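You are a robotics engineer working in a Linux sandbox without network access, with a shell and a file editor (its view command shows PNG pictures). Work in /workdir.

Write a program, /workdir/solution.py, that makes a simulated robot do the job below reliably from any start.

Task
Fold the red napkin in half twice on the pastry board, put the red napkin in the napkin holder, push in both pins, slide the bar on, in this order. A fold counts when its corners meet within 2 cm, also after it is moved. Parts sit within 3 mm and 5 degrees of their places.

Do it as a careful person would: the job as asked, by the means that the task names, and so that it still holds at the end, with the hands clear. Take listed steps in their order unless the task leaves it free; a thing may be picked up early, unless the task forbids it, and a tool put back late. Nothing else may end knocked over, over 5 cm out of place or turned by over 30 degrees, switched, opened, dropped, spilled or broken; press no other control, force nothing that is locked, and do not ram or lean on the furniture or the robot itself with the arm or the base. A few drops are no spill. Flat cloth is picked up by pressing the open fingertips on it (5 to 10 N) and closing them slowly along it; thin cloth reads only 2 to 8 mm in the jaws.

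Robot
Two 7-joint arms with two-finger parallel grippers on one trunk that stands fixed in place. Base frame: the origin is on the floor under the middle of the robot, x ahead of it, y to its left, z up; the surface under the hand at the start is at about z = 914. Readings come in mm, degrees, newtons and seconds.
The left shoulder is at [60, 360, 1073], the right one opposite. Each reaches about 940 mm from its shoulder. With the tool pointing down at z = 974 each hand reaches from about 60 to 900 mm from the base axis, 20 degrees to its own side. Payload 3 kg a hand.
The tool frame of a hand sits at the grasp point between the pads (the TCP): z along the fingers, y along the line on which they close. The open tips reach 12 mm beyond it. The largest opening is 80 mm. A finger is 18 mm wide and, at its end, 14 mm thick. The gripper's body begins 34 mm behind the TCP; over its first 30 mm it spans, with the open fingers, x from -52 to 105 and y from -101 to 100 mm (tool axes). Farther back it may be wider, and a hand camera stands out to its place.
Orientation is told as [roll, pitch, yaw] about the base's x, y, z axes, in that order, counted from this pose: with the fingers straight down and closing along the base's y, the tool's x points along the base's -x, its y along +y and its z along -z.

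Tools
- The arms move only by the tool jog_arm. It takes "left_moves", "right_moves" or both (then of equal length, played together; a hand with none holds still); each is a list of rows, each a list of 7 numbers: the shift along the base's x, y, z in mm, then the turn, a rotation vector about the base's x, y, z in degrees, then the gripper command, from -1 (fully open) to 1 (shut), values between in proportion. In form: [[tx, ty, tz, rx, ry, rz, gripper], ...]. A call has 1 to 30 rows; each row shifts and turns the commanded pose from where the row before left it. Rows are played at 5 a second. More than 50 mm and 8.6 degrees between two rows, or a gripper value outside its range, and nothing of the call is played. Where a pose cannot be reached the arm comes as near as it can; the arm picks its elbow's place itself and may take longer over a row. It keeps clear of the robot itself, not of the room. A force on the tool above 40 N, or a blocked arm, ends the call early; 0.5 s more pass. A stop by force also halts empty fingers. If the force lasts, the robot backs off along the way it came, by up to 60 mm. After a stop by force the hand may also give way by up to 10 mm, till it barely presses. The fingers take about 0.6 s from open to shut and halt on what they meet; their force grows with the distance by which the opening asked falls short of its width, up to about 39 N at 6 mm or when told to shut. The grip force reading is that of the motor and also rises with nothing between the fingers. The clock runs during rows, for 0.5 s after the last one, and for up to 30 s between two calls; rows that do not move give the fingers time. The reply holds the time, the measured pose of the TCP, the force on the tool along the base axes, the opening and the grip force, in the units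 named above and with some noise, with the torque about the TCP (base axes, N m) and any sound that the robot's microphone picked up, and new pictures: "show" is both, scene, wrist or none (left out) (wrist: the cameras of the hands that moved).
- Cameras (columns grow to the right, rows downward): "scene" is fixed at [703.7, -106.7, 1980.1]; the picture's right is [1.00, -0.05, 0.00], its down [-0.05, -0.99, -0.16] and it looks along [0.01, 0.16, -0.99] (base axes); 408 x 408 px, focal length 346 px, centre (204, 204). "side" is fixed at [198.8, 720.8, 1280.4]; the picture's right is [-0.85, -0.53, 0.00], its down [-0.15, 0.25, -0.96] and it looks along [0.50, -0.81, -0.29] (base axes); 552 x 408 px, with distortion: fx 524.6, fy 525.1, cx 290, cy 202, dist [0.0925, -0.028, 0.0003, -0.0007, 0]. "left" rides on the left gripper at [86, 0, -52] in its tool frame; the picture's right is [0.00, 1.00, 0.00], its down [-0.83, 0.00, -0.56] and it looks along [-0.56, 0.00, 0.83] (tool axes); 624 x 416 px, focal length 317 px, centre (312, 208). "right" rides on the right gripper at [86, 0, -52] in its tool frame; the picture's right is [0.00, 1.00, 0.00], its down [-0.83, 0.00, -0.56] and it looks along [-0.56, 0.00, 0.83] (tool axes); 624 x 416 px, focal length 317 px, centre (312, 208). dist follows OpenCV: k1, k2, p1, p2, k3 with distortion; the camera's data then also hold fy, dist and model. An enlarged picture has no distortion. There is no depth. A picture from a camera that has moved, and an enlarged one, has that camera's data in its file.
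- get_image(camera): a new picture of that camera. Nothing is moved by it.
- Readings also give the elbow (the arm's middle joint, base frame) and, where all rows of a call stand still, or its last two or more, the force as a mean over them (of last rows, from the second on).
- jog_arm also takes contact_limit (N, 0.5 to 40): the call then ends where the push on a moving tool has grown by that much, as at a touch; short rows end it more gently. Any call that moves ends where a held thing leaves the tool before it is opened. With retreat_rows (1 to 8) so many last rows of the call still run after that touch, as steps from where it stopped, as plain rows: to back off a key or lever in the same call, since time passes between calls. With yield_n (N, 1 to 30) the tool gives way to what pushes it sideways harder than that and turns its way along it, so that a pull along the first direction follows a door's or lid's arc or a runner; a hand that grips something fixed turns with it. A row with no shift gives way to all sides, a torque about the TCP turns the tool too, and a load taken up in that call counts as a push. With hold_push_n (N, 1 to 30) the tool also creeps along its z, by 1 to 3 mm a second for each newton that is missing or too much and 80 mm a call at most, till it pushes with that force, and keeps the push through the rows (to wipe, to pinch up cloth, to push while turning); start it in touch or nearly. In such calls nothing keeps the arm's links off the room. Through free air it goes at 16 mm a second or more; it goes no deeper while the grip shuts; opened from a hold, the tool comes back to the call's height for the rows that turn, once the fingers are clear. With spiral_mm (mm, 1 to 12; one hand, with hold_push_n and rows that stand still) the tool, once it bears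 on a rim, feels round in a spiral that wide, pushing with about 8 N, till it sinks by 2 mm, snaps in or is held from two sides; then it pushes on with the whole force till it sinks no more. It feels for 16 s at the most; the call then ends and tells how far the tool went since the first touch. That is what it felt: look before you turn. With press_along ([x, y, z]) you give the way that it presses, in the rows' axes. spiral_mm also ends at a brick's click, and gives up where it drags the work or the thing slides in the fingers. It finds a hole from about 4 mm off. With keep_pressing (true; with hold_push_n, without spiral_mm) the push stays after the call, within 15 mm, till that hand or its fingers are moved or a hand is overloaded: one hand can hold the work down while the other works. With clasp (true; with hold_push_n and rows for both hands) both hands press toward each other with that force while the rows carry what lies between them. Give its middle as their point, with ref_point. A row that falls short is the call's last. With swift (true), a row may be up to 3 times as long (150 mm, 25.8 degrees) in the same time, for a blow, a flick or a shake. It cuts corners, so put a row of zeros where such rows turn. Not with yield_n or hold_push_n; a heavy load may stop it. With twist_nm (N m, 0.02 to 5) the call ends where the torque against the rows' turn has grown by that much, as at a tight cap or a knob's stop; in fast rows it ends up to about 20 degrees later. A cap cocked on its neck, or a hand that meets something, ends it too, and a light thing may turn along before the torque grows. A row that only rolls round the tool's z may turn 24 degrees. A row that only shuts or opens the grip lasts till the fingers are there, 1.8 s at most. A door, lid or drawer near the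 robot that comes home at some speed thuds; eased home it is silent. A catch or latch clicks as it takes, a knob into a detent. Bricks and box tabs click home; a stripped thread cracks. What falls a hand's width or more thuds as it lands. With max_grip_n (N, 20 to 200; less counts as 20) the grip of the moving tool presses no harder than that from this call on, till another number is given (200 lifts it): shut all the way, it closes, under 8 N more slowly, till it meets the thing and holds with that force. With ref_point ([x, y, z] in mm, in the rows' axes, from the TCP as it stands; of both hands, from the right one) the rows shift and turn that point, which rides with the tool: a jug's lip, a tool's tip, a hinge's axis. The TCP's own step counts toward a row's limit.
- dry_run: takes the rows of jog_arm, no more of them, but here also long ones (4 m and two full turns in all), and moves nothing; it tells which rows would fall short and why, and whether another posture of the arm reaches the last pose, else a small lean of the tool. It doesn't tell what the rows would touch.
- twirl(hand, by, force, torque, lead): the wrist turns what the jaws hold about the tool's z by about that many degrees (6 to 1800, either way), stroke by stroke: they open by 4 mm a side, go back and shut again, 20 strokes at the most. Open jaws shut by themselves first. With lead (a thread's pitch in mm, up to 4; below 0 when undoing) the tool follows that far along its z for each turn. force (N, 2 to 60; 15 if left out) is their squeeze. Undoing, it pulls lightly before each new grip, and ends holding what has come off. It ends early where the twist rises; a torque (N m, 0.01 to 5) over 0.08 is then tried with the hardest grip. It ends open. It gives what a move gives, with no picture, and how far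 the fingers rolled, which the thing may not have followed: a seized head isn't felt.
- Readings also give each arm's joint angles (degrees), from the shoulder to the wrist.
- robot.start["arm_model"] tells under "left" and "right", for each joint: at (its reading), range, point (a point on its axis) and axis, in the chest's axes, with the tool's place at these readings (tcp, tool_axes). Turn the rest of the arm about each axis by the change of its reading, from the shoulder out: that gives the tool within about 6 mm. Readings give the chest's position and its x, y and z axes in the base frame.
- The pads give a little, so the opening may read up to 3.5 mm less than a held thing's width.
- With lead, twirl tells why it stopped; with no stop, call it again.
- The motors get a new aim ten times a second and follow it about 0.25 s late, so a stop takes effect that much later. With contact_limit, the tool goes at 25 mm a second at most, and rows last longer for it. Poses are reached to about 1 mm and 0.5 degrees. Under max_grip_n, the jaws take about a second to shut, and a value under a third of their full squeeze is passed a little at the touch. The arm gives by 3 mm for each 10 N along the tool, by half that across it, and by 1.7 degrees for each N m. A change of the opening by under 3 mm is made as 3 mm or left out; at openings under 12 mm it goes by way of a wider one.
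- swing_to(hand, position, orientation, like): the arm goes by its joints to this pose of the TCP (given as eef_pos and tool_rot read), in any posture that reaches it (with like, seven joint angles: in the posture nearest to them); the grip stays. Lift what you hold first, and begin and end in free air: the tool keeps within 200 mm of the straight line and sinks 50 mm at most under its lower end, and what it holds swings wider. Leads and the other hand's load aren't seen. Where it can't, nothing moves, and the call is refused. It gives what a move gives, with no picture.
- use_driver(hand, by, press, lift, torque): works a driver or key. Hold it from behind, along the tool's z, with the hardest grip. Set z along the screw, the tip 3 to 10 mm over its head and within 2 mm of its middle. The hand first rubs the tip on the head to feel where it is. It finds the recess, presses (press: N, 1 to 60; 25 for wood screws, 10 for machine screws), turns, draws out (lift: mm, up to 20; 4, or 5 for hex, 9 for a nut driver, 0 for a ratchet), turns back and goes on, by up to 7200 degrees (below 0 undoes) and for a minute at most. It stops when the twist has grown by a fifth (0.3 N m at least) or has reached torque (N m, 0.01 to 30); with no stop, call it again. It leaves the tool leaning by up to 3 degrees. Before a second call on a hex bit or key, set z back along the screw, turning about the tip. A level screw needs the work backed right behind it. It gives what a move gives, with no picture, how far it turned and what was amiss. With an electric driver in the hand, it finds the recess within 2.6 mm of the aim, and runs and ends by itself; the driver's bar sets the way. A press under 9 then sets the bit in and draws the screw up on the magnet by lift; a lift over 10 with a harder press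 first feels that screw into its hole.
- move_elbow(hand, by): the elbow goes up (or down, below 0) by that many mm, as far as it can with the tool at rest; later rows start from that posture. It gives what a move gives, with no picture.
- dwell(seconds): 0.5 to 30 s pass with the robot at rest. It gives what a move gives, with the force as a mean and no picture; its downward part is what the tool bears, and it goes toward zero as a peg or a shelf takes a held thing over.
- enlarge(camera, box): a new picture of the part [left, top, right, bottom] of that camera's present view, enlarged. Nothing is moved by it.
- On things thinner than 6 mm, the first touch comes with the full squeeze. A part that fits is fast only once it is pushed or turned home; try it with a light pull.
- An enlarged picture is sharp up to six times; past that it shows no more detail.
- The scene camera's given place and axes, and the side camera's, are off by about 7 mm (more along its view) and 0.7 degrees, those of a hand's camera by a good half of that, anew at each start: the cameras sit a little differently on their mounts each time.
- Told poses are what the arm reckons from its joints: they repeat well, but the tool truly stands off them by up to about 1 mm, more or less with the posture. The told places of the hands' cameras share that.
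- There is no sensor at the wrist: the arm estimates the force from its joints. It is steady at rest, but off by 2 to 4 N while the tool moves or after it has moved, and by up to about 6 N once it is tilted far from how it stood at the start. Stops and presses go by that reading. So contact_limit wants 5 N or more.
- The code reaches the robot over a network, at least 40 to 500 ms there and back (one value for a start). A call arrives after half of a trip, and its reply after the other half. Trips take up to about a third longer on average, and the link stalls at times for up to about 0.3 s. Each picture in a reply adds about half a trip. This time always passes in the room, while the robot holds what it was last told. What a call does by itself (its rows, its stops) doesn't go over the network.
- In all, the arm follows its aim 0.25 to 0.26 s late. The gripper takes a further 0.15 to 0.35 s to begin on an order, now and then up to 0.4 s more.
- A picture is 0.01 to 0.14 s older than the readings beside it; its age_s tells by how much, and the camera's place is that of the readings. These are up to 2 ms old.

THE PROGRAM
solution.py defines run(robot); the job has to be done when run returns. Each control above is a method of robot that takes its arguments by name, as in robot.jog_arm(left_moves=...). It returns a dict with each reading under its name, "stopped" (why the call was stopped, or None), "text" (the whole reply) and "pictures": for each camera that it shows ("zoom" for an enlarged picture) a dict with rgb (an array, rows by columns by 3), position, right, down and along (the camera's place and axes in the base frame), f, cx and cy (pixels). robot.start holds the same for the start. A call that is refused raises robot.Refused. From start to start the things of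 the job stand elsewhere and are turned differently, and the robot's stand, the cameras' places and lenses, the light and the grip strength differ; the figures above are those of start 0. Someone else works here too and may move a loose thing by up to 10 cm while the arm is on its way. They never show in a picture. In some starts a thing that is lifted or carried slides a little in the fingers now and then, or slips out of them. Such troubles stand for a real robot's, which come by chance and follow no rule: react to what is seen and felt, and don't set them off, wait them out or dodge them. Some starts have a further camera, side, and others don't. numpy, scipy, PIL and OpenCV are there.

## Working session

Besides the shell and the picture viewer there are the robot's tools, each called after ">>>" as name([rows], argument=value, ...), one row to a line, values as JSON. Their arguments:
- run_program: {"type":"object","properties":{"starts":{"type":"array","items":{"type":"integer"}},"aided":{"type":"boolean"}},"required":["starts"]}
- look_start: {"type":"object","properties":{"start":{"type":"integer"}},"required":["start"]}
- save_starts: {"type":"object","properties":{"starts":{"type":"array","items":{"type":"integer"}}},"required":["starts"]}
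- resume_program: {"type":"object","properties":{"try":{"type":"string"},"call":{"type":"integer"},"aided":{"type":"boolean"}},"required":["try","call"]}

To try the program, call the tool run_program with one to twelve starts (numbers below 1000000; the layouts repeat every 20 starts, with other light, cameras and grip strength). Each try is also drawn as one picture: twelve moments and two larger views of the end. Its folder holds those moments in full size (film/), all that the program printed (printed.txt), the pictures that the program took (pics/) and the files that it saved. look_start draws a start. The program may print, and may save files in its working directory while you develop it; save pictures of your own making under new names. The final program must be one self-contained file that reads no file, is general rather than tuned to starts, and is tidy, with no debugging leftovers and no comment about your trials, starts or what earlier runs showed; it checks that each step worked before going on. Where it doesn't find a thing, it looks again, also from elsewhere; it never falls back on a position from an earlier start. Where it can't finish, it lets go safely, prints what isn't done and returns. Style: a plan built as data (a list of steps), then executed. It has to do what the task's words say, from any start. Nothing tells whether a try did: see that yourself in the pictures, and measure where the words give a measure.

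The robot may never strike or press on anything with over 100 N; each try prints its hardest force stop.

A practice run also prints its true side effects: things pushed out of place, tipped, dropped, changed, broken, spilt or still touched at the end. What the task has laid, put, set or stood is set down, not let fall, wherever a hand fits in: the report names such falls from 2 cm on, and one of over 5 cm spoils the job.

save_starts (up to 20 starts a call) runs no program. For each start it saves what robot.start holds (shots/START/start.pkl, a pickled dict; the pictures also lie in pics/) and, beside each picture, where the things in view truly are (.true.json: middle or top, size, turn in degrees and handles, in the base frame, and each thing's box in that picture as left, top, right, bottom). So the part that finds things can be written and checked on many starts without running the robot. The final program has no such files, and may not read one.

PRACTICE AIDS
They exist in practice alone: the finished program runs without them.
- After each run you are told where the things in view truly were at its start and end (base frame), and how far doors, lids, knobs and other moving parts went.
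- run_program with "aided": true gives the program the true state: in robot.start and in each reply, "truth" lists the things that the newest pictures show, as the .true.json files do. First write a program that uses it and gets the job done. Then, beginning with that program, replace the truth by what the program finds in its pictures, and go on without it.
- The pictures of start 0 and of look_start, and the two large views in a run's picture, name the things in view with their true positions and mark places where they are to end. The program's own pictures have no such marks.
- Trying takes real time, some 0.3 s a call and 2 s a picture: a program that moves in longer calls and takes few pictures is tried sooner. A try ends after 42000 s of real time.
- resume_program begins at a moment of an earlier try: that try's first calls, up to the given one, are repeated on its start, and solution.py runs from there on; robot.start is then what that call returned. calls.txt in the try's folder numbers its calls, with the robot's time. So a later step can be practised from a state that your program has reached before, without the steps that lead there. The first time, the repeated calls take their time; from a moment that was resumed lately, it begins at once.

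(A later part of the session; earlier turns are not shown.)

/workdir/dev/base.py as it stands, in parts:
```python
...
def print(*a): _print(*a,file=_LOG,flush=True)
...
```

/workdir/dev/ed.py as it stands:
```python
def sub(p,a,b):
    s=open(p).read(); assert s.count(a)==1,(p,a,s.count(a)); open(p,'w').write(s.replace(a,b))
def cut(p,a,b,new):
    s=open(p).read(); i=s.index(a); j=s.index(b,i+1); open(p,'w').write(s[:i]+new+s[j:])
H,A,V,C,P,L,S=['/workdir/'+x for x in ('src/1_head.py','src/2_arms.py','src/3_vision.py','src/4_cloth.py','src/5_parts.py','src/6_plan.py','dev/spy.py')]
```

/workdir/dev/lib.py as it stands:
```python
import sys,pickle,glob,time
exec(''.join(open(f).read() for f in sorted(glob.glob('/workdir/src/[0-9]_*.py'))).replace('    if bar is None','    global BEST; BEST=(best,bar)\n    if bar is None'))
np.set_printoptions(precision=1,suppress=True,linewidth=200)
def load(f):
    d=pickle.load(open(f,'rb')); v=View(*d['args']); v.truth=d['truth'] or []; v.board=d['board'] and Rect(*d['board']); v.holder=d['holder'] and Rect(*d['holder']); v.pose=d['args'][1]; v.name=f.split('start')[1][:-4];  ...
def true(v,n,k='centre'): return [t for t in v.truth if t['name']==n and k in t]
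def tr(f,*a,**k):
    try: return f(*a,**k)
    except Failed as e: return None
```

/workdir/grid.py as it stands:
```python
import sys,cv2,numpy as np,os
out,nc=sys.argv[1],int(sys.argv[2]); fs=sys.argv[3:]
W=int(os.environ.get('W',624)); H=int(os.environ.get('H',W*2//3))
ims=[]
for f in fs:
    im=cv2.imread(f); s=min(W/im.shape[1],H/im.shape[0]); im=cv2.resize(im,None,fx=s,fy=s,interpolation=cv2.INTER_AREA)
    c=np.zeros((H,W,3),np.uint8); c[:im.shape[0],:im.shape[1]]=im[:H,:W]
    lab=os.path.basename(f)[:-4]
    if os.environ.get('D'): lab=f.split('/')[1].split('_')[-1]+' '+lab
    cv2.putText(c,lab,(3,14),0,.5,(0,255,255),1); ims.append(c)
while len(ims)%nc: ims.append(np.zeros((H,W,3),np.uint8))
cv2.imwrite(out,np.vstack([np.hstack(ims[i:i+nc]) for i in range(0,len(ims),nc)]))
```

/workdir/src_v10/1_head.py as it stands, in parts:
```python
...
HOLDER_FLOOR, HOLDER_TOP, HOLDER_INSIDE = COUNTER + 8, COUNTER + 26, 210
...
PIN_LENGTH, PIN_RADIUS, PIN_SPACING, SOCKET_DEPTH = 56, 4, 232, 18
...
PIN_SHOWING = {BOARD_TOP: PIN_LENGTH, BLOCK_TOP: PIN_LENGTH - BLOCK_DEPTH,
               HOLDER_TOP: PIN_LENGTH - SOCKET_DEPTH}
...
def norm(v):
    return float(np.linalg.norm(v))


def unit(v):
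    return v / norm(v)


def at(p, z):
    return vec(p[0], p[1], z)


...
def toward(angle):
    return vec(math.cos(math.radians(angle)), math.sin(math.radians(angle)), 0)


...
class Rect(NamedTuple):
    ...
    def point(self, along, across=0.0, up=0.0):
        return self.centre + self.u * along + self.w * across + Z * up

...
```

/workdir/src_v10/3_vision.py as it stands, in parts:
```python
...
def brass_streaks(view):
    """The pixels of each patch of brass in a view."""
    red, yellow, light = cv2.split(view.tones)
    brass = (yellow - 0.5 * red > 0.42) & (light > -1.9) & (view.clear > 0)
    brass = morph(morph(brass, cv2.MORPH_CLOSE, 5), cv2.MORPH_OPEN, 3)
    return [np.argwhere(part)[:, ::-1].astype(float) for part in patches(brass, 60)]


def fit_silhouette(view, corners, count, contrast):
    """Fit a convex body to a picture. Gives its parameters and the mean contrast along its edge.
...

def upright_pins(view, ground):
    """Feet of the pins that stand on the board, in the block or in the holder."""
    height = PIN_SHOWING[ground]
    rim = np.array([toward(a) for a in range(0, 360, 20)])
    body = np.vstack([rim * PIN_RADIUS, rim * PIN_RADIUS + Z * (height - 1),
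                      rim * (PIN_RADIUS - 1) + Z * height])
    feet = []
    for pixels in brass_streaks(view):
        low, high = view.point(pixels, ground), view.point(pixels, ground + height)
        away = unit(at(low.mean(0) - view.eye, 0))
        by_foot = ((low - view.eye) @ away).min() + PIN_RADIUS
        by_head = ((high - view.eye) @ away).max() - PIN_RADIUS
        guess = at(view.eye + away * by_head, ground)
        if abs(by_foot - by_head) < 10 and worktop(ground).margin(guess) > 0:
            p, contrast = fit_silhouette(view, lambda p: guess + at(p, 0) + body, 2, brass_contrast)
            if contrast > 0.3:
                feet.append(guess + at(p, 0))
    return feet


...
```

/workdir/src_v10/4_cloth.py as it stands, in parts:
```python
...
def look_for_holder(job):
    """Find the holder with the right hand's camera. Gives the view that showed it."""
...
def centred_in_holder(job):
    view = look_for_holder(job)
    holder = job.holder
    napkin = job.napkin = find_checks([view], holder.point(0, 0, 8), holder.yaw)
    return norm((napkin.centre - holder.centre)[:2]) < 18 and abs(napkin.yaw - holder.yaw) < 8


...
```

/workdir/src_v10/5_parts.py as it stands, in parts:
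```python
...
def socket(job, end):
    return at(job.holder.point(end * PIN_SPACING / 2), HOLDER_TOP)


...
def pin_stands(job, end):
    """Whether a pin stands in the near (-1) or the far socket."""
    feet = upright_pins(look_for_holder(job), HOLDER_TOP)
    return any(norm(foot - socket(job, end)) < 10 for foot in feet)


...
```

```bash
cd /workdir && sed -n '/ACT fold_once/,/STEP put in the far/p' runs/068_start204/log.txt | cut -c1-260; ls runs/068_start204/s_*
```

```text
ACT fold_once
  #16 t=16.9/1 | l 711.6,104.7,983.8 r-0,0,-89 F-0.7,-1,1.4 g79.9 | r 716.3,-84.5,983.8 r0,0,91 F-2.5,0,-0.7 g79.9  
    view v017_fold_once_l
    = survey_error [0.5, 0.0, 0.0]
    view v018_fold_once_r
    = survey_error [0.0, 0.0, 0.0]
  #19 t=18.0/1 | l 712.4,105.5,983.3 r-0,0,-89 F-1.6,0,-0.1 g79.9 | r 716.6,-84.4,983.1 r0,0,91 F-2,-0.4,-0.6 g79.9  
  #20 t=19.2/1 | l 712.5,105.6,983.3 r-0,0,-89 F-1.8,-0.1,-0.2 g40.0 | r 716.6,-84.4,983.1 r0,0,92 F-1.8,-0.6,-2.1 g40.0  
  #21 t=20.2/1 | l 712.4,105.8,944.6 r-0,0,-89 F-1.1,-1.3,-0.2 g40.0 | r 716.7,-84.4,944.4 r0,0,92 F-0.2,-0.7,-0.2 g40.0  
  #22 t=21.4/4 | l 712.5,105.5,939.4 r0,0,-89 F-3.7,0.9,6.4 g40.0 | r 717.3,-84.2,939.7 r0,0,92 F-4.2,-1.6,5.4 g40.0  
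  #23 t=22.2/4 | r 717.1,-84.3,939.7 r-0,0,92 F-1.4,-1.1,6.7 g40.0  
  #24 t=28.0/33 | l 712.3,105.3,939.5 r0,-0,-89 F-0.7,0.5,7.4 g2.2 | r 717.1,-83.8,939.7 r-0,-0,91 F-2.9,-1.5,7.8 g1.9  
  #25 t=29.2/7 | l 711.9,105.3,956 r0,-0,-89 F-0.3,-1.4,-1.4 g1.9 | r 716.2,-84.2,955.3 r-0,0,91 F-2.4,-2.3,-0.9 g1.9  
      T red napkin 583,156,927 590,-141,926 845,-139,926 841,159,927 top 959.0 open 0.88
HELD f [1.9, 1.9] 03 -258,-3,0 12 -255,-2,0 32 -4,298,1 z 1,0,0,1
  #27 t=32.7/17 | l 776.7,152.4,1081.3 r12,0,-90 F-1.7,-0.6,-0.4 g1.9 | r 774.6,-51.9,1080.3 r-12,0,90 F-2.7,-3.7,-1.2 g1.6  
      T red napkin 779,198,934 773,-95,932 781,-100,934 780,196,934 top 1083.0 open 0.06
HELD f [1.9, 1.6] 03 -1,2,0 12 -8,5,-2 32 -1,296,0 z 8,6,8,8
  #29 t=34.8/10 | l 710.5,152.6,1054.2 r4,-0,-90 F1.5,1,0.3 g1.9 | r 709,-51,1053.7 r-4,0,90 F-1,-0.2,-1.1 g1.9  
      T red napkin 752,199,927 750,-98,927 760,-100,927 761,197,927 top 1056.0 open 0.2
HELD f [1.9, 1.9] 03 -9,2,0 12 -10,2,0 32 1,297,0 z 1,1,1,1
  #31 t=38.3/19 | l 601.9,154.5,947.3 r12,-0,-91 F1,0.2,0.6 g1.9 | r 600.2,-49.9,946.3 r-12,0,90 F-2.7,-0.8,-2 g1.6  
      T red napkin 737,199,927 733,-97,927 737,-100,927 740,198,927 top 949.0 open 0.48
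HELD f [1.9, 1.6] 03 -3,1,0 12 -4,3,0 32 3,298,0 z 1,1,1,1
  #33 t=40.1/10 | l 601.9,154.3,947 r12,0,-91 F-0.2,0.5,-0.1 g50.2 | r 600.3,-49.8,946.5 r-12,0,90 F-1.9,-0.6,-1.1 g50.5  
  #34 t=41.5/2 | l 590.5,154.1,996.6 r12,0,-91 F0,1,-2.1 g50.2 | r 588.2,-50,996.2 r-12,0,90 F-2.4,-1.9,-1.5 g50.5  
      T red napkin 737,199,927 733,-97,926 736,-100,927 738,198,927 top 931.0 open 0.53
RES fold_once 03 -1,1,0 12 -3,3,-1
ACT measures
  #36 t=44.0/2 | l 699.9,130,1130.4 r0,-0,-90 F-0.3,0.3,-0.8 g79.9 | r 700,-129,1130.1 r0,0,90 F-1.3,-0.7,-1.7 g79.9  
    view v037_measures_l
    view v038_measures_r
    = find_board [716.4,42.4 yaw -0.7 350x350]
    = napkin_rect [662.5,49.2 yaw -0.6 148x296]
GOAL measures True [662.5,49.2 yaw -0.6 148x296]
STEP fold the napkin in half again call 38
ACT measures
GOAL measures False [662.5,49.2 yaw -0.6 148x296]
ACT fold_again
  #39 t=48.5/4 | l 600.1,330,1091 r0,-0,-90 F1,-2.1,0.1 g79.9 | r 672.4,47.7,973.1 r0,0,-0 F-2.5,1.1,-0.6 g79.9  
    view v040_fold_again_r
  #41 t=49.8/3 | r 673,47.7,943.3 r0,0,-0 F-1.4,-0.3,1.5 g79.9  
  #42 t=51.0/5 | r 673.3,47.9,940.1 r0,0,-0 F-1.9,-1.7,8.9 g79.9  
  #43 t=51.8/5 | r 673.1,47.8,940.1 r0,-0,-0 F-1.2,-1,10.5 g79.9  
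  #44 t=61.0/59 | r 673.2,48.1,940.1 r0,-0,-0 F-2.2,-2.6,10.3 g48.3  
  #45 t=62.0/6 | r 672.4,47.9,943.5 r0,-0,-0 F-0.7,-0.9,-0.7 g48.1  
  #46 t=63.6/9 | r 673.4,48.6,946.6 r0,0,-0 F-1,0.9,4.2 g3.2  
  #47 t=67.0/24 | r 672.9,47.9,1052.9 r0,0,-0 F-4.2,-0.8,-0.5 g2.4  
      T red napkin 732,87,927 738,11,927 746,28,927 732,81,927 top 1061.0 open 0.18
HELD f [2.4] 03 0,6,0 12 -8,-17,0 32 -14,53,0 z 1,1,1,1
  #49 t=71.1/27 | r 646.9,7.8,1050.8 r0,0,-1 F-1.1,-1.7,0.4 g2.4  
      T red napkin 712,47,928 709,43,927 721,11,927 702,51,928 top 1061.0 open 0.12
HELD f [2.4] 03 10,-4,0 12 -12,32,0 32 -19,40,1 z 2,1,1,2
  #51 t=74.5/25 | r 646.1,-93.3,947.9 r12,-0,-1 F-1.8,-1.8,5.3 g2.7  
      T red napkin 708,41,927 706,38,927 725,9,927 697,36,930 top 965.0 open 0.25
HELD f [2.7] 03 11,5,-3 12 -19,29,0 32 -28,27,3 z 1,1,1,4
  #53 t=76.4/12 | r 646.4,-93.1,947.5 r12,-0,-1 F-2.3,-2.4,-0.3 g49.7  
  #54 t=77.8/1 | r 645.8,-104.6,994.6 r12,-0,-1 F-0.7,-1.6,-0.1 g49.7  
      T red napkin 708,41,927 705,38,927 725,9,927 698,38,929 top 953.0 open 0.28
RES fold_again spread 40 -17,32,0 -20,29,0 0,0,0 -27,29,2
ACT measures
  #56 t=80.9/3 | l 699.7,129.7,1131 r0,0,-90 F-2.1,0.4,-0.6 g79.9 | r 700.9,-131.1,1129.4 r0,0,90 F-2.8,-0.6,-0.1 g79.9  
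    view v057_measures_l
    view v058_measures_r
    = find_board [716.5,41.6 yaw -0.8 350x350]
    = napkin_rect [636.3,-38.9 yaw -0.3 156x152]
GOAL measures True [636.3,-38.9 yaw -0.3 156x152]
STEP put the napkin in the holder call 58
ACT survey
ACT look_for_holder
  #59 t=83.6/2 | l 598.9,330.3,1091.2 r0,-0,-90 F-1,-0.4,-0.2 g79.9 | r 690.2,-371,1094.3 r0,-0,90 F-2.9,-0.8,0.3 g79.9  
    view v060_look_for_holder_r
    = find_holder [690,-300 yaw 0.0 210x210]
ACT carry_napkin
  #61 t=87.0/3 | r 636.9,-114,997.5 r3,0,-0 F-0.6,-0.3,0.3 g32.4  
    view v062_carry_napkin_r
  #63 t=88.3/2 | r 637.1,-114.1,947.1 r3,0,-0 F-3.3,-0.3,0.1 g32.4  
  #64 t=89.3/6 | r 636.8,-113.9,940 r3,0,-0 F-2.4,0,1.1 g32.4  
  #65 t=90.1/5 | r 637,-113.8,939.7 r3,0,-0 F-2,0,4.1 g32.4  
  #66 t=91.7/11 | r 637,-105.9,940.2 r3,0,-0 F-4.1,-3.1,5.8 g13.8  
  #67 t=92.5/5 | r 637.1,-104.9,940.2 r3,0,-0 F-2.5,-3,4.9 g13.8  
  #68 t=93.6/9 | r 637.1,-104.6,940.3 r3,0,-0 F-2.4,-1.4,5 g1.9  
      T red napkin 707,40,927 705,37,927 725,9,927 700,33,930 top 956.0 open 0.26
HELD c [1.9] 03 7,7,-3 12 -20,28,0 32 -25,24,3 z 1,1,1,4
  #70 t=95.2/10 | r 637,-128.8,977.6 r3,0,-0 F-1.7,-0.8,-0.8 g1.9  
      T red napkin 702,11,927 699,9,927 720,-19,927 697,-1,931 top 977.0 open 0.26
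HELD c [1.9] 03 5,12,-4 12 -21,28,0 32 -23,18,4 z 1,1,1,5
  #72 t=99.5/28 | r 690.9,-366.4,940.4 r0,-0,0 F-2,-0.5,-0.4 g1.9  
      T red napkin 743,-207,924 741,-209,923 764,-235,923 743,-225,927 top 951.0 open 0.26
HELD c [1.9] 03 0,18,-3 12 -23,26,0 32 -21,10,4 z -2,-3,-3,1
  #74 t=101.0/8 | r 690.9,-366.1,940.4 r0,-0,0 F-2,-0.3,-0.7 g29.7  
  #75 t=102.2/3 | r 690.7,-366.6,990.2 r0,0,0 F-2,-0.9,-1 g29.7  
      T red napkin 743,-207,924 741,-209,923 764,-235,923 743,-225,927 top 952.0 open 0.27
RES carry_napkin spread 35 -21,28,1 -23,26,0 0,0,0 -21,10,4
STEP centre the napkin in the holder call 76
ACT centred_in_holder
  #77 t=105.2/2 | l 599.5,329.9,1091 r0,-0,-90 F-0.5,-1.7,1.6 g79.9 | r 690.3,-345.6,1095.5 r0,0,90 F-1,-0.8,1.1 g79.9  
    view v078_centred_in_holder_r
    = find_holder [690.5,-300.5 yaw -0.2 210x210]
    = find_checks [676.4,-291.6 yaw 1.6 165x147]
GOAL centred_in_holder True [676.4,-291.6 yaw 1.6 165x147]
STEP put in the far pin call 78
runs/068_start204/s_bar347.png
runs/068_start204/s_carry_napkin.png
runs/068_start204/s_fold_again.png
runs/068_start204/s_fold_once.png
runs/068_start204/s_p025.png
runs/068_start204/s_p027.png
runs/068_start204/s_p029.png
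runs/068_start204/s_p031.png
runs/068_start204/s_p047.png
runs/068_start204/s_p049.png
runs/068_start204/s_p051.png
runs/068_start204/s_p068.png
runs/068_start204/s_p070.png
runs/068_start204/s_p072.png
```

```bash
cd /workdir && R=runs/068_start204; D=1 W=390 python3 grid.py v/g.png 4 $R/s_fold_once.png $R/s_p047.png $R/s_p049.png $R/s_p051.png $R/s_fold_again.png $R/v057_measures_l.png $R/v058_measures_r.png $R/v078_centred_in_holder_r.png; python3 - <<'EOF'
import cv2
im=cv2.imread('runs/068_start202/v156_pin_stands_r.png'); cv2.imwrite('v/a.png',cv2.resize(im,None,fx=1.6,fy=1.6))
EOF
```

```text
(no output)
```

View /workdir/v/g.png

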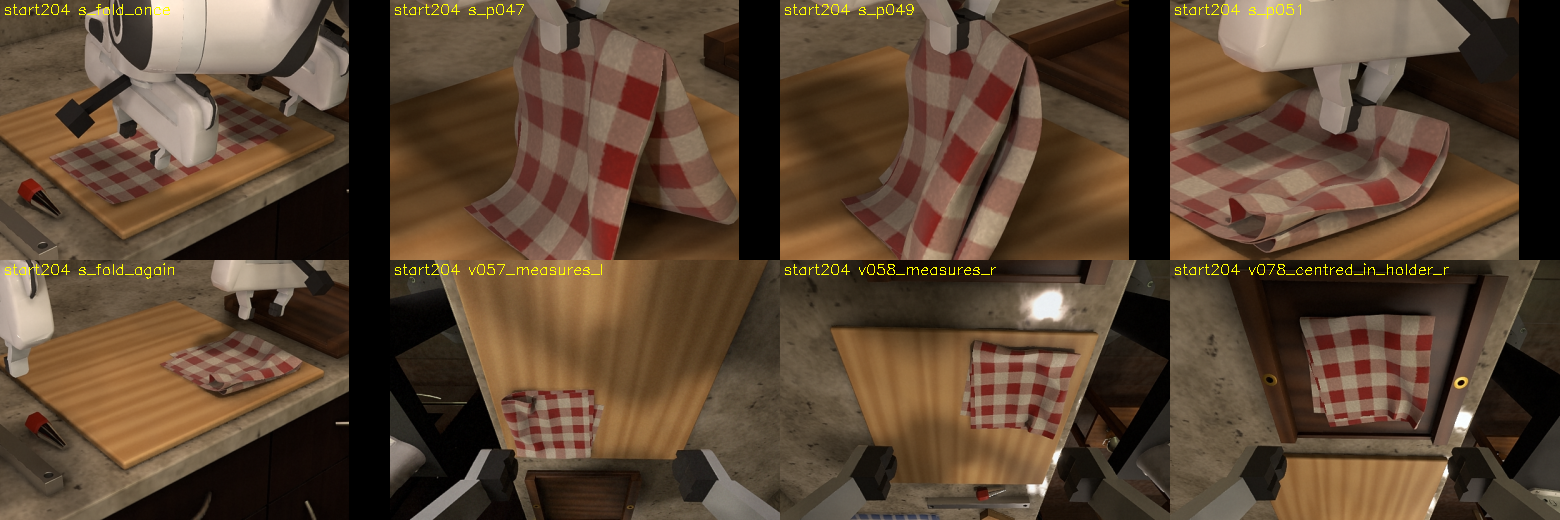

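View /workdir/v/a.png

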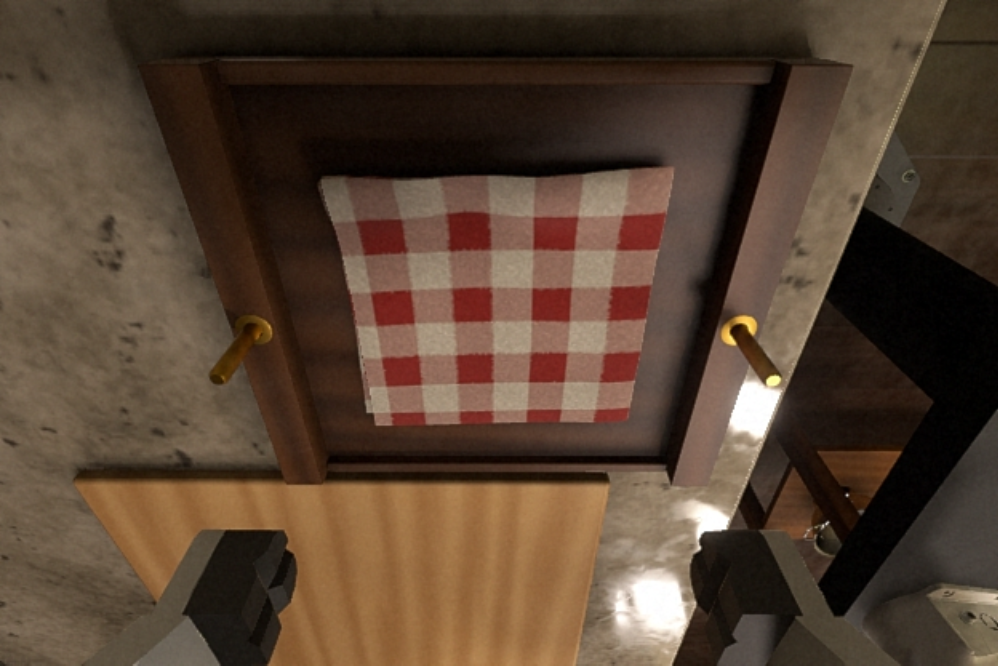

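```bash
cd /workdir && cat > dev/p1.py <<'EOF'
exec(open('/workdir/dev/lib.py').read())
v=load('runs/068_start202/v156_pin_stands_r.pkl')
ground=940;height=38
im=v.rgb[:,:,::-1].copy()
for pixels in brass_streaks(v):
    low, high = v.point(pixels, ground), v.point(pixels, ground + height)
    away = unit(at(low.mean(0) - v.eye, 0))
    by_foot = ((low - v.eye) @ away).min() + PIN_RADIUS
    by_head = ((high - v.eye) @ away).max() - PIN_RADIUS
    print(len(pixels),pixels.mean(0),by_foot,by_head)
    p=pixels.astype(int); im[p[:,1],p[:,0]]=(0,255,0)
cv2.imwrite('v/a.png',cv2.resize(np.hstack([v.rgb[180:280,430:520,::-1],im[180:280,430:520]]),None,fx=6,fy=6,interpolation=cv2.INTER_NEAREST))
EOF
python3 dev/p1.py
```

```text
708 [151.5 214.6] 171.83328786372633 174.50570184916845
356 [463.7 208.9] 173.4319304906871 161.87695758141587
132 [223.3 297.6] 248.8338007967454 207.21001733658122
107 [533.4 315.2] 339.5161706183478 288.16668703952985
64 [322.7 297.8] 240.6165273693932 193.3267522517919
62 [260.7 297.8] 243.94485593079403 196.4886437730938
```

View /workdir/v/a.png

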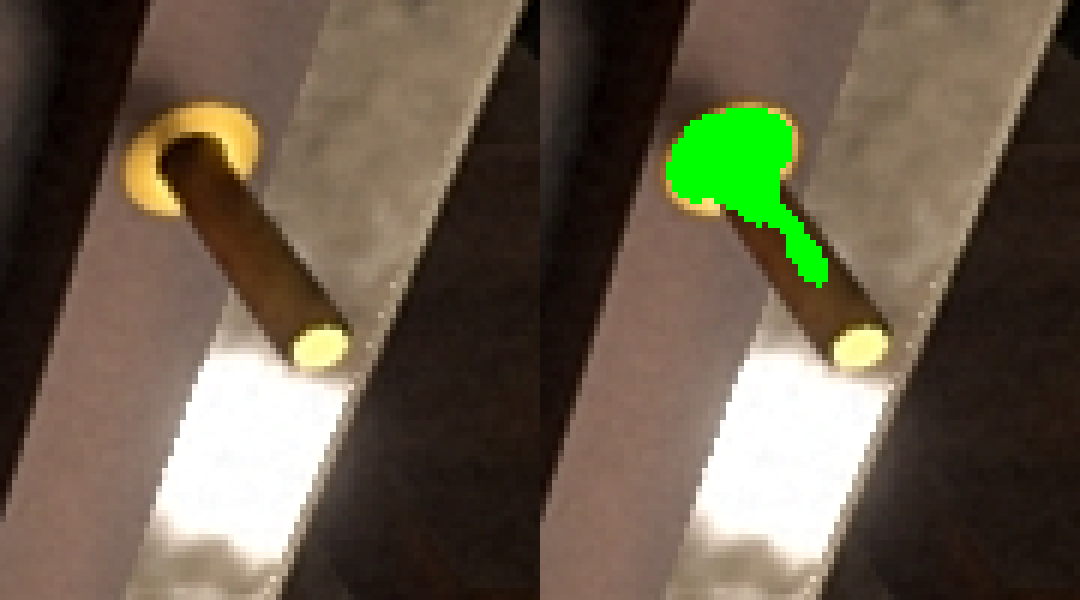

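```bash
cd /workdir && cat > dev/p2.py <<'EOF'
exec(open('/workdir/dev/lib.py').read())
from multiprocessing import Pool
rim = np.array([toward(a) for a in range(0, 360, 20)])
def one(f):
    v=load(f); out=[]
    H=tr(find_holder,[v])
    if H is None or not v.truth: return out
    pins=[np.array(t['centre']) for t in true(v,'brass pin') if t['tilt']<10]
    old=upright_pins(v,940)
    for e in (-1,1):
        s=at(H.point(e*116),940)
        lab=any(norm((p-s)[:2])<9 and 945<p[2]<960 for p in pins)
        r=[]
        for lo in (0,18):
            body=np.vstack([rim*4+Z*lo,rim*4+Z*37,rim*3+Z*38])
            p,c=fit_silhouette(v,lambda p:s+at(p,0)+body,2,brass_contrast); r+=[c,norm(p)]
        out.append((f,e,lab,any(norm(q-s)<10 for q in old),*r))
    return out
fs=sorted(glob.glob('runs/0[4-6]*/v*pin_stands_r.pkl')); print(len(fs))
with Pool(8) as P: R=[x for o in P.map(one,fs) for x in o]
pickle.dump(R,open('v/p2.pkl','wb'))
for lab in (True,False):
    A=np.array([r[3:] for r in R if r[2]==lab],float); print(lab,len(A),'old',A[:,0].sum())
    np.set_printoptions(precision=2); print(np.percentile(A[:,1:],[0,1,5,50,95,99,100],axis=0).T)
EOF
time python3 dev/p2.py
```

```text
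172
True 154 old 153.0
[[0.66 0.69 0.75 0.83 0.93 0.94 0.95]
 [0.08 0.21 0.32 1.17 2.13 2.62 4.3 ]
 [0.57 0.6  0.68 0.88 0.93 0.94 0.95]
 [0.09 0.16 0.27 0.98 2.73 3.96 7.26]]
False 190 old 7.0
[[ 0.05  0.08  0.1   0.16  0.22  0.91  0.92]
 [ 0.2   0.33  0.57  6.41  7.61  8.05  8.07]
 [-0.01 -0.    0.02  0.06  0.09  0.89  0.91]
 [ 0.35  0.44  2.23  6.17 12.42 13.78 14.63]]
real	0m18.616s
user	0m31.278s
sys	0m4.430s
```

```bash
cd /workdir && python3 - <<'EOF'
exec(open('/workdir/dev/lib.py').read())
R=pickle.load(open('v/p2.pkl','rb'))
for r in R:
    if not r[2] and r[4]>.23: print(r[0],r[1],r[3],round(r[4],2),[(t['centre'],t['tilt']) for t in true(load(r[0]),'brass pin')])
EOF
```

```text
runs/041_start52/v077_pin_stands_r.pkl -1 False 0.23 [([672.0, 322.0, 946.0], 0), ([714.0, 348.0, 946.0], 0)]
runs/046_start71/v080_pin_stands_r.pkl -1 True 0.74 [([573.0, -300.0, 950.0], 180), ([806.0, -300.0, 950.0], 0)]
runs/065_start105/v290_pin_stands_r.pkl -1 True 0.76 [([806.0, -300.0, 950.0], 0), ([574.0, -300.0, 950.0], 180)]
runs/065_start109/v153_pin_stands_r.pkl 1 True 0.92 [([679.0, 405.0, 946.0], 0), ([806.0, -301.0, 950.0], 180)]
runs/065_start109/v160_pin_stands_r.pkl 1 True 0.92 [([679.0, 405.0, 946.0], 0), ([806.0, -301.0, 950.0], 180)]
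runs/065_start109/v191_pin_stands_r.pkl 1 True 0.91 [([574.0, -300.0, 950.0], 0), ([806.0, -301.0, 950.0], 180)]
runs/065_start158/v209_pin_stands_r.pkl -1 True 0.83 [([805.0, -301.0, 950.0], 0), ([573.0, -300.0, 950.0], 180)]
runs/068_start204/v304_pin_stands_r.pkl -1 True 0.85 [([574.0, -300.0, 950.0], 180), ([806.0, -301.0, 950.0], 0)]
```

```bash
cd /workdir && python3 - <<'EOF'
exec(open('dev/ed.py').read())
sub(V,'''def upright_pins(view, ground):
    """Feet of the pins that stand on the board, in the block or in the holder."""
    height = PIN_SHOWING[ground]
    rim = np.array([toward(a) for a in range(0, 360, 20)])
    body = np.vstack([rim * PIN_RADIUS, rim * PIN_RADIUS + Z * (height - 1),
                      rim * (PIN_RADIUS - 1) + Z * height])
    feet = []
''','''def fit_pin(view, guess):
    """The foot of an upright pin near a guess, and how clearly its outline shows."""
    height = PIN_SHOWING[guess[2]]
    rim = np.array([toward(a) for a in range(0, 360, 20)])
    body = np.vstack([rim * PIN_RADIUS, rim * PIN_RADIUS + Z * (height - 1),
                      rim * (PIN_RADIUS - 1) + Z * height])
    p, contrast = fit_silhouette(view, lambda p: guess + at(p, 0) + body, 2, brass_contrast)
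    return guess + at(p, 0), contrast


def upright_pins(view, ground):
    """Feet of the pins that stand on the board or in the block."""
    height, feet = PIN_SHOWING[ground], []
''')
sub(V,'''            p, contrast = fit_silhouette(view, lambda p: guess + at(p, 0) + body, 2, brass_contrast)
            if contrast > 0.3:
                feet.append(guess + at(p, 0))
''','''            foot, contrast = fit_pin(view, guess)
            if contrast > 0.3:
                feet.append(foot)
''')
sub(P,'''    feet = upright_pins(look_for_holder(job), HOLDER_TOP)
    return any(norm(foot - socket(job, end)) < 10 for foot in feet)
''','''    view = look_for_holder(job)
    return fit_pin(view, socket(job, end))[1] > 0.45
''')
EOF
grep -n -B14 -A12 "force" runs/068_start200/log.txt | cut -c1-230 | head -70
```

```text
182-  #109 t=137.4/1 | l 731.8,370.7,1080.4 r0,0,-90 F-1.6,1.6,0.9 g80.0  
183-    view v110_fetch_pin_l
184-    = upright_pins [[695.8, 373.9, 926.0], [648.8, 375.5, 926.0]]
185-    = upright_pins []
186-    = upright_pins [[697.6, 369.6, 934.0], [648.0, 371.4, 934.0]]
187-    = upright_pins [[649.0, 371.5, 934.0], [698.8, 369.7, 934.0]]
188-  #111 t=140.2/2 | l 697.5,368.8,1005.9 r0,0,-90 F-1,2.3,1.6 g32.0  
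189-    view v112_fetch_pin_l
190-    = upright_pins [[648.8, 372.0, 934.0], [698.2, 370.3, 934.0]]
191-  #113 t=141.2/1 | l 698.1,369.8,991.5 r0,0,-90 F-0.8,1.2,1.6 g32.0  
192-  #114 t=143.1/2 | l 698.5,369.9,963.3 r0,0,-90 F-1.2,-1,1.7 g32.0 {'contact_limit': 10} 
193-  #115 t=144.3/2 | l 698.5,369.9,963.3 r0,0,-90 F-0.9,-0.9,1.6 g7.8  
194-  #116 t=145.8/2 | l 698.2,369.9,1000.7 r0,0,-90 F-0.7,0.9,-0.4 g7.8  
195-  #117 t=148.9/5 | l 702.8,12.1,1001.4 r0,0,-90 F-0.4,1.8,0 g7.8  
196:  #118 t=153.3/7 | l 703.3,12,971.3 r0,0,-90 F-0.3,1.7,1.3 g7.8 {'contact_limit': 8} stopped in row 19 (left hand): the force on the tool changed by as much as was asked; the commanded pose now lies on the row's line, as far a
197:   >> stopped in row 19 (left hand): the force on the tool changed by as much as was asked; the commanded pose now lies on the row's line, as far along as the tool got
198-  #119 t=154.4/2 | l 703.2,11.9,971.3 r0,0,-90 F-0.4,1.5,0.9 g31.8  
199-  #120 t=155.6/1 | l 703.3,12,1015.8 r0,0,-90 F-1.4,0.7,-0.7 g31.8  
200-ACT insert_pin
201-  #121 t=158.9/3 | l 600,328.4,1090.2 r0,-0,-90 F-1.5,0.8,0.3 g31.8 | r 702.7,-87.9,1040.2 r-0,-0,90 F1,0.3,-0.4 g80.0  
202-  #122 t=160.3/1 | r 702.1,12.7,1013.6 r0,-0,90 F2.1,-0.5,-0.5 g31.5  
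203-      T brass pin 650,370,946 y-91.0 t0; 703,10,954 y-105.0 t0; 
204-      T pin block 675,369,924 y-2.0 t0; 
205-    view v123_insert_pin_r
206-    = upright_pins [[703.7, 8.6, 926.0]]
207-  #124 t=162.2/1 | r 703.1,9.3,998.1 r-0,-0,90 F1.2,-0.2,-0.6 g31.5  
208-  #125 t=163.0/1 | r 703.5,8.3,999.7 r-0,-0,90 F0.9,-0.5,-0.8 g31.5  
209-  #126 t=164.9/2 | r 703.3,8.3,970.9 r-0,-0,90 F1.8,0.1,-0.3 g31.5 {'contact_limit': 10} 
--
248-  #148 t=194.6/1 | l 734.3,349.9,1080.2 r0,-0,-90 F-1.8,0.6,1.4 g80.0  
249-    view v149_fetch_pin_l
250-    = upright_pins [[652.0, 374.9, 926.0]]
251-    = upright_pins []
252-    = upright_pins [[651.1, 371.6, 934.0]]
253-    = upright_pins [[652.0, 370.8, 934.0]]
254-  #150 t=196.5/2 | l 651,372,1006.4 r-0,-0,-90 F-1,0.1,1.2 g32.5  
255-    view v151_fetch_pin_l
256-    = upright_pins [[650.6, 371.8, 934.0]]
257-  #152 t=197.6/1 | l 650.3,371.4,990.7 r-0,-0,-90 F-1.1,0.5,0.3 g32.5  
258-  #153 t=199.5/2 | l 650.2,371.9,963.5 r-0,-0,-90 F-1.4,0.6,-0.1 g32.5 {'contact_limit': 10} 
259-  #154 t=200.9/2 | l 649.9,371.8,962.8 r-0,-0,-90 F-1.4,0.6,-0.4 g8.0  
260-  #155 t=202.4/2 | l 649.8,371.9,1001.5 r-0,-0,-90 F-1.3,0.3,0 g8.0  
261-  #156 t=205.6/5 | l 702.3,13.8,1000.6 r0,-0,-89 F-2,0.3,-0.5 g8.0  
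262:  #157 t=210.1/7 | l 702.6,13.7,970.8 r0,-0,-89 F-1,1.3,-0.7 g8.0 {'contact_limit': 8} stopped in row 19 (left hand): the force on the tool changed by as much as was asked; the commanded pose now lies on the row's line, as far
263:   >> stopped in row 19 (left hand): the force on the tool changed by as much as was asked; the commanded pose now lies on the row's line, as far along as the tool got
264-  #158 t=211.3/2 | l 702.6,13.7,970.8 r0,-0,-89 F-1,1.2,-0.7 g32.0  
265-  #159 t=212.6/1 | l 702.5,13.8,1015.8 r0,-0,-89 F-0.5,1.3,-0.6 g32.0  
266-ACT insert_pin
267-  #160 t=215.8/3 | l 599.9,327,1089.5 r-0,0,-90 F-1.6,1.6,1.1 g32.0 | r 703,-89.7,1040 r0,0,90 F2,-0.6,-1.8 g79.5  
268-  #161 t=218.2/2 | r 702.2,11.5,1013.2 r0,0,90 F1.1,0.2,-0.1 g31.5  
269-      T brass pin 703,12,954 y-91.0 t0; 806,-300,950 y-105.0 t0; 
270-    view v162_insert_pin_r
271-    = upright_pins [[703.3, 9.8, 926.0]]
272-  #163 t=219.4/1 | r 702.7,9,998.3 r0,0,90 F0.8,0.3,-0.8 g31.5  
273-  #164 t=220.2/1 | r 703.7,9.8,999.1 r0,0,90 F0.6,-0.1,-0.8 g31.5  
274-  #165 t=222.1/1 | r 703.9,10,970.6 r0,0,90 F0.9,1.3,0.6 g31.5 {'contact_limit': 10} 
275-  #166 t=223.7/2 | r 703.9,10,970.6 r0,0,90 F1.5,1.3,-0.2 g8.0  
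276-  #167 t=224.9/2 | r 703.6,9.8,1000.6 r0,0,90 F1.3,0.4,-2.5 g8.0  
277-  #168 t=228.0/5 | r 574.2,-302.6,1013 r0,0,90 F1.1,1.3,-0.4 g8.0  
278-      T brass pin 574,-302,996 y-91.0 t0; 806,-300,950 y-105.0 t0; 
279-    view v169_insert_pin_r
280-    = exact_socket [573.9, -300.6, 940.0]
281-  #170 t=229.1/1 | r 574.3,-300.7,1006.8 r0,0,90 F2.3,0,-0.6 g8.0  
282:  #171 t=232.8/5 | r 574.3,-301.1,983.6 r0,0,90 F0.7,0.8,-0.3 g8.0 {'contact_limit': 7} stopped in row 15 (right hand): the force on the tool changed by as much as was asked; the commanded pose now lies on the row's line, as f
283:   >> stopped in row 15 (right hand): the force on the tool changed by as much as was asked; the commanded pose now lies on the row's line, as far along as the tool got
284-  #172 t=235.5/6 | r 574.2,-301.1,966.9 r-0,0,90 F2.8,-0.6,0 g8.0 {'hold_push_n': 12, 'spiral_mm': 4} stopped in row 2 (right hand): it sank and bears again, or is held from two sides; the commanded pose is now the measured on
285-   >> the right tool went since the first touch: [-0.1, 0.0, -16.2]
286-   >> stopped in row 2 (right hand): it sank and bears again, or is held from two sides; the commanded pose is now the measured one
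287-  #173 t=236.7/2 | r 574.1,-301.1,966.8 r-0,0,90 F2.5,-0.5,0 g32.0  
288-  #174 t=237.9/2 | r 573.8,-301.4,1011.9 r-0,0,90 F1.5,-0.7,-2.2 g32.0  
```

```bash
cd /workdir && for s in 101 152; do echo == $s; sed -n '/ACT slide_bar_on/,/ACT bar_is_on/p' runs/068_start$s/log.txt | grep -v "view\|red napkin" | cut -c1-210 | head -42; done
```

```text
== 101
ACT slide_bar_on
  #239 t=324.9/5 | r 687,-391.4,1002.4 r0,0,90 F-0.7,-1.5,-4 g21.9  
      T weight bar 687,-388,997 y-90.0 t0; 
    = find_holder [688,-351 yaw 0.0 210x210]
    = exact_socket [572.0, -351.2, 940.0]
    = exact_socket [803.8, -350.6, 940.0]
  #241 t=328.1/4 | r 687.5,-351.2,999.8 r0,0,-180 F0.8,-0.3,-3.1 g21.9  
  #242 t=328.9/1 | r 687.4,-351,1000.9 r0,0,-180 F-0.1,-0.2,-3.2 g21.9  
  #243 t=329.7/1 | r 688.3,-349.9,1001 r-0,-0,-180 F-1,-1.5,-5.5 g21.9  
  #244 t=330.5/1 | r 687.3,-351,1001.9 r0,0,-180 F-0.3,-1.1,-3.1 g21.9  
  #245 t=335.2/8 | r 688.2,-350.8,992.4 r0,0,-180 F-0.3,0.9,4.2 g21.9  
  #246 t=336.6/2 | r 687.8,-351.2,992 r0,1,-180 F-1.4,-1,-2 g21.9 {'contact_limit': 9} stopped in row 4 (right hand): the force on the tool changed by as much as was asked; the commanded pose now lies on the ro
   >> stopped in row 4 (right hand): the force on the tool changed by as much as was asked; the commanded pose now lies on the row's line, as far along as the tool got
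  #247 t=356.7/60 | r 687.5,-349.1,973.8 r0,0,180 F-0.2,-4.2,3 g21.9 {'hold_push_n': 12, 'spiral_mm': 4} 
   >> the right tool went since the first touch: [-0.5, 1.2, -0.2]
      T napkin holder 688,-351,922 y0.0
      T weight bar 685,-349,968 y0.0 t9; 
      T brass pin 571,-350,950 y-105.0 t3; 804,-349,950 y-105.0 t3; 
FAIL slide_bar_on Failed('the bar does not slide down the pins') 
  #249 t=357.7/1 | l 700.5,177.4,1075.3 r-0,0,-90 F-0.7,2,0.6 g80.1  
  #250 t=358.5/1 | l 700.4,177.4,1074.4 r-0,0,-90 F-0.6,1.8,1 g80.1  
  #251 t=360.7/4 | r 687.5,-348.8,1050.1 r0,-0,-180 F0,-1.5,-4.8 g21.9  
  #252 t=363.5/4 | r 701.3,-38.3,1049.5 r0,0,94 F-1.6,0.1,-4.5 g21.9  
  #253 t=370.1/9 | r 701.1,-37.9,989.7 r0,0,94 F-1.2,-0.3,-1.9 g21.9 {'contact_limit': 8} 
  #254 t=376.2/9 | r 701.1,-37.6,942.2 r0,-0,94 F-1.2,0.4,-3.3 g21.9 {'contact_limit': 8} stopped in row 27 (right hand): the force on the tool changed by as much as was asked; the commanded pose now lies on th
   >> stopped in row 27 (right hand): the force on the tool changed by as much as was asked; the commanded pose now lies on the row's line, as far along as the tool got
  #255 t=377.4/1 | r 701.3,-37.5,942.3 r-0,0,94 F-1,-0.9,1.1 g31.8  
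  #256 t=378.6/1 | r 700.9,-37.4,987 r0,0,94 F0.1,-1.6,0.1 g31.8  
  #257 t=379.8/1 | r 700.8,-37.3,987.2 r-0,0,94 F-0.1,-1.6,0.4 g61.8  
  #258 t=380.8/1 | r 700.4,-37.2,1039.9 r-0,0,94 F-0.2,2.3,-0.2 g61.8  
ACT bar_is_on
ACT slide_bar_on
  #292 t=425.7/1 | r 699.1,-45.8,961.7 r-0,0,93 F0.3,-1,-0.6 g0.0  stopped in row 1 (right hand): the held thing left the tool; the commanded pose is now the measured one
   >> stopped in row 1 (right hand): the held thing left the tool; the commanded pose is now the measured one
      T weight bar 699,-37,935 y-87.0 t0; 
FAIL slide_bar_on Failed('stopped in row 1 (right hand): the held thing left the tool; the commanded pose is now the measured one') 
  #294 t=427.5/1 | l 699.7,177.6,1075 r-0,0,-90 F-0.2,2.1,-0.6 g80.1  
  #295 t=428.3/1 | l 698.5,176.8,1073.6 r0,0,-90 F-0.3,2.4,-0.1 g80.1  
  #296 t=429.5/1 | r 698.9,-45.7,961.8 r-0,0,93 F0.1,-1,-0.3 g30.0  
  #297 t=430.5/1 | r 698,-45.6,1040.3 r-0,0,93 F-0.6,-0.1,-0.7 g30.0  
ACT bar_is_on
ACT slide_bar_on
== 152
ACT slide_bar_on
  #192 t=262.1/7 | r 688.2,-337.7,1003.1 r-0,-0,90 F-1.8,1.4,-0.9 g22.0  
      T weight bar 688,-331,996 y-90.0 t0; 
    = find_holder [688.5,-298.5 yaw 0.2 210x210]
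    = exact_socket [573.3, -299.4, 940.0]
    = exact_socket [804.1, -298.2, 940.0]
  #194 t=265.2/6 | r 687.8,-297.7,1001.3 r-0,-0,-180 F-0.8,0.7,-0.8 g22.0  
  #195 t=266.0/1 | r 689,-297.6,1000.4 r-0,0,-180 F-0.3,0.7,-1.4 g22.0  
  #196 t=266.8/1 | r 689,-299,1000.7 r-0,0,-180 F-0.5,1.6,-1.1 g22.0  
  #197 t=267.6/1 | r 688.2,-297.6,1000.9 r0,-0,-179 F-0.1,-0.3,-1 g22.0  
  #198 t=272.2/9 | r 689,-297.3,993.2 r0,-0,-179 F0.2,-1.1,10.8 g22.0  
  #199 t=273.7/3 | r 689,-297.2,992.9 r0,0,-179 F0,-0.7,-1.3 g22.0 {'contact_limit': 9} stopped in row 5 (right hand): the force on the tool changed by as much as was asked; the commanded pose now lies on the r
   >> stopped in row 5 (right hand): the force on the tool changed by as much as was asked; the commanded pose now lies on the row's line, as far along as the tool got
  #200 t=290.9/33 | r 687.6,-296.3,992.9 r0,-0,-179 F0.5,0.3,6.5 g22.0 {'hold_push_n': 12, 'spiral_mm': 4} 
   >> the right tool went since the first touch: [-0.6, 0.9, -0.1]
      T weight bar 681,-297,987 y1.0 t0; 
      T brass pin 805,-300,950 y-46.0 t0; 573,-300,950 y-47.0 t1; 
FAIL slide_bar_on Failed('the bar does not slide down the pins') 
  #202 t=292.6/3 | l 679.5,230.3,1075.7 r-0,0,-90 F-0.1,-0.6,-2.1 g80.1  
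  #203 t=293.5/1 | l 679,229.4,1075.9 r-0,0,-90 F-0.1,0.2,-2.2 g80.1  
  #204 t=295.5/3 | r 686.6,-296.8,1049.1 r0,0,-180 F-0.7,0.4,-2.7 g22.0  
  #205 t=298.4/4 | r 679.2,15.7,1049.5 r-0,-0,92 F0.9,-0.5,-2.4 g22.0  
  #206 t=304.9/8 | r 679.7,15.7,989.4 r-0,-0,92 F-0.7,0.8,-0.8 g22.0 {'contact_limit': 8} 
  #207 t=311.1/7 | r 679.3,15.6,940.8 r-0,-0,92 F-0.6,1.8,-0.7 g22.0 {'contact_limit': 8} stopped in row 28 (right hand): the force on the tool changed by as much as was asked; the commanded pose now lies on th
   >> stopped in row 28 (right hand): the force on the tool changed by as much as was asked; the commanded pose now lies on the row's line, as far along as the tool got
  #208 t=312.1/1 | r 679.4,15.6,941 r-0,-0,92 F-0.8,1.9,1.9 g31.8  
  #209 t=313.3/1 | r 679.1,15.1,985 r-0,-0,92 F-0.4,0.7,1.8 g31.8  
  #210 t=314.5/1 | r 679.1,15.5,986.3 r-0,-0,92 F-0.2,0.4,2.3 g61.9  
  #211 t=315.5/1 | r 678.9,15.1,1040 r-0,-0,92 F-1,-1.1,2.3 g61.9  
ACT bar_is_on
ACT slide_bar_on
  #244 t=368.1/6 | r 688.4,-338.1,1003 r0,0,90 F-0.7,1,-1.5 g22.0  
      T weight bar 689,-341,997 y-90.0 t0; 
    = find_holder [688.5,-299.5 yaw 0.2 210x210]
    = exact_socket [573.3, -299.6, 940.0]
    = exact_socket [804.1, -298.8, 940.0]
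  #246 t=371.3/5 | r 688.8,-299.3,1000.6 r0,-0,180 F-1.7,0.6,-1.3 g22.0  
  #247 t=372.1/1 | r 688.7,-298.4,1000.7 r0,0,-180 F-1,0.5,-0.1 g22.0  
  #248 t=376.7/6 | r 688.6,-298.6,987.7 r0,0,-180 F-0.6,1.1,-1.2 g22.0  
  #249 t=381.1/7 | r 688.6,-298.3,955.5 r0,0,-180 F-1.1,0.9,7.4 g22.0 {'contact_limit': 9} 
  #250 t=382.5/2 | r 688.6,-298.4,955.7 r0,0,-180 F0.3,1.5,1.8 g31.8  
  #251 t=383.9/1 | r 688.3,-298,1011.6 r0,0,-180 F-0.4,0.2,1.7 g31.8  
```

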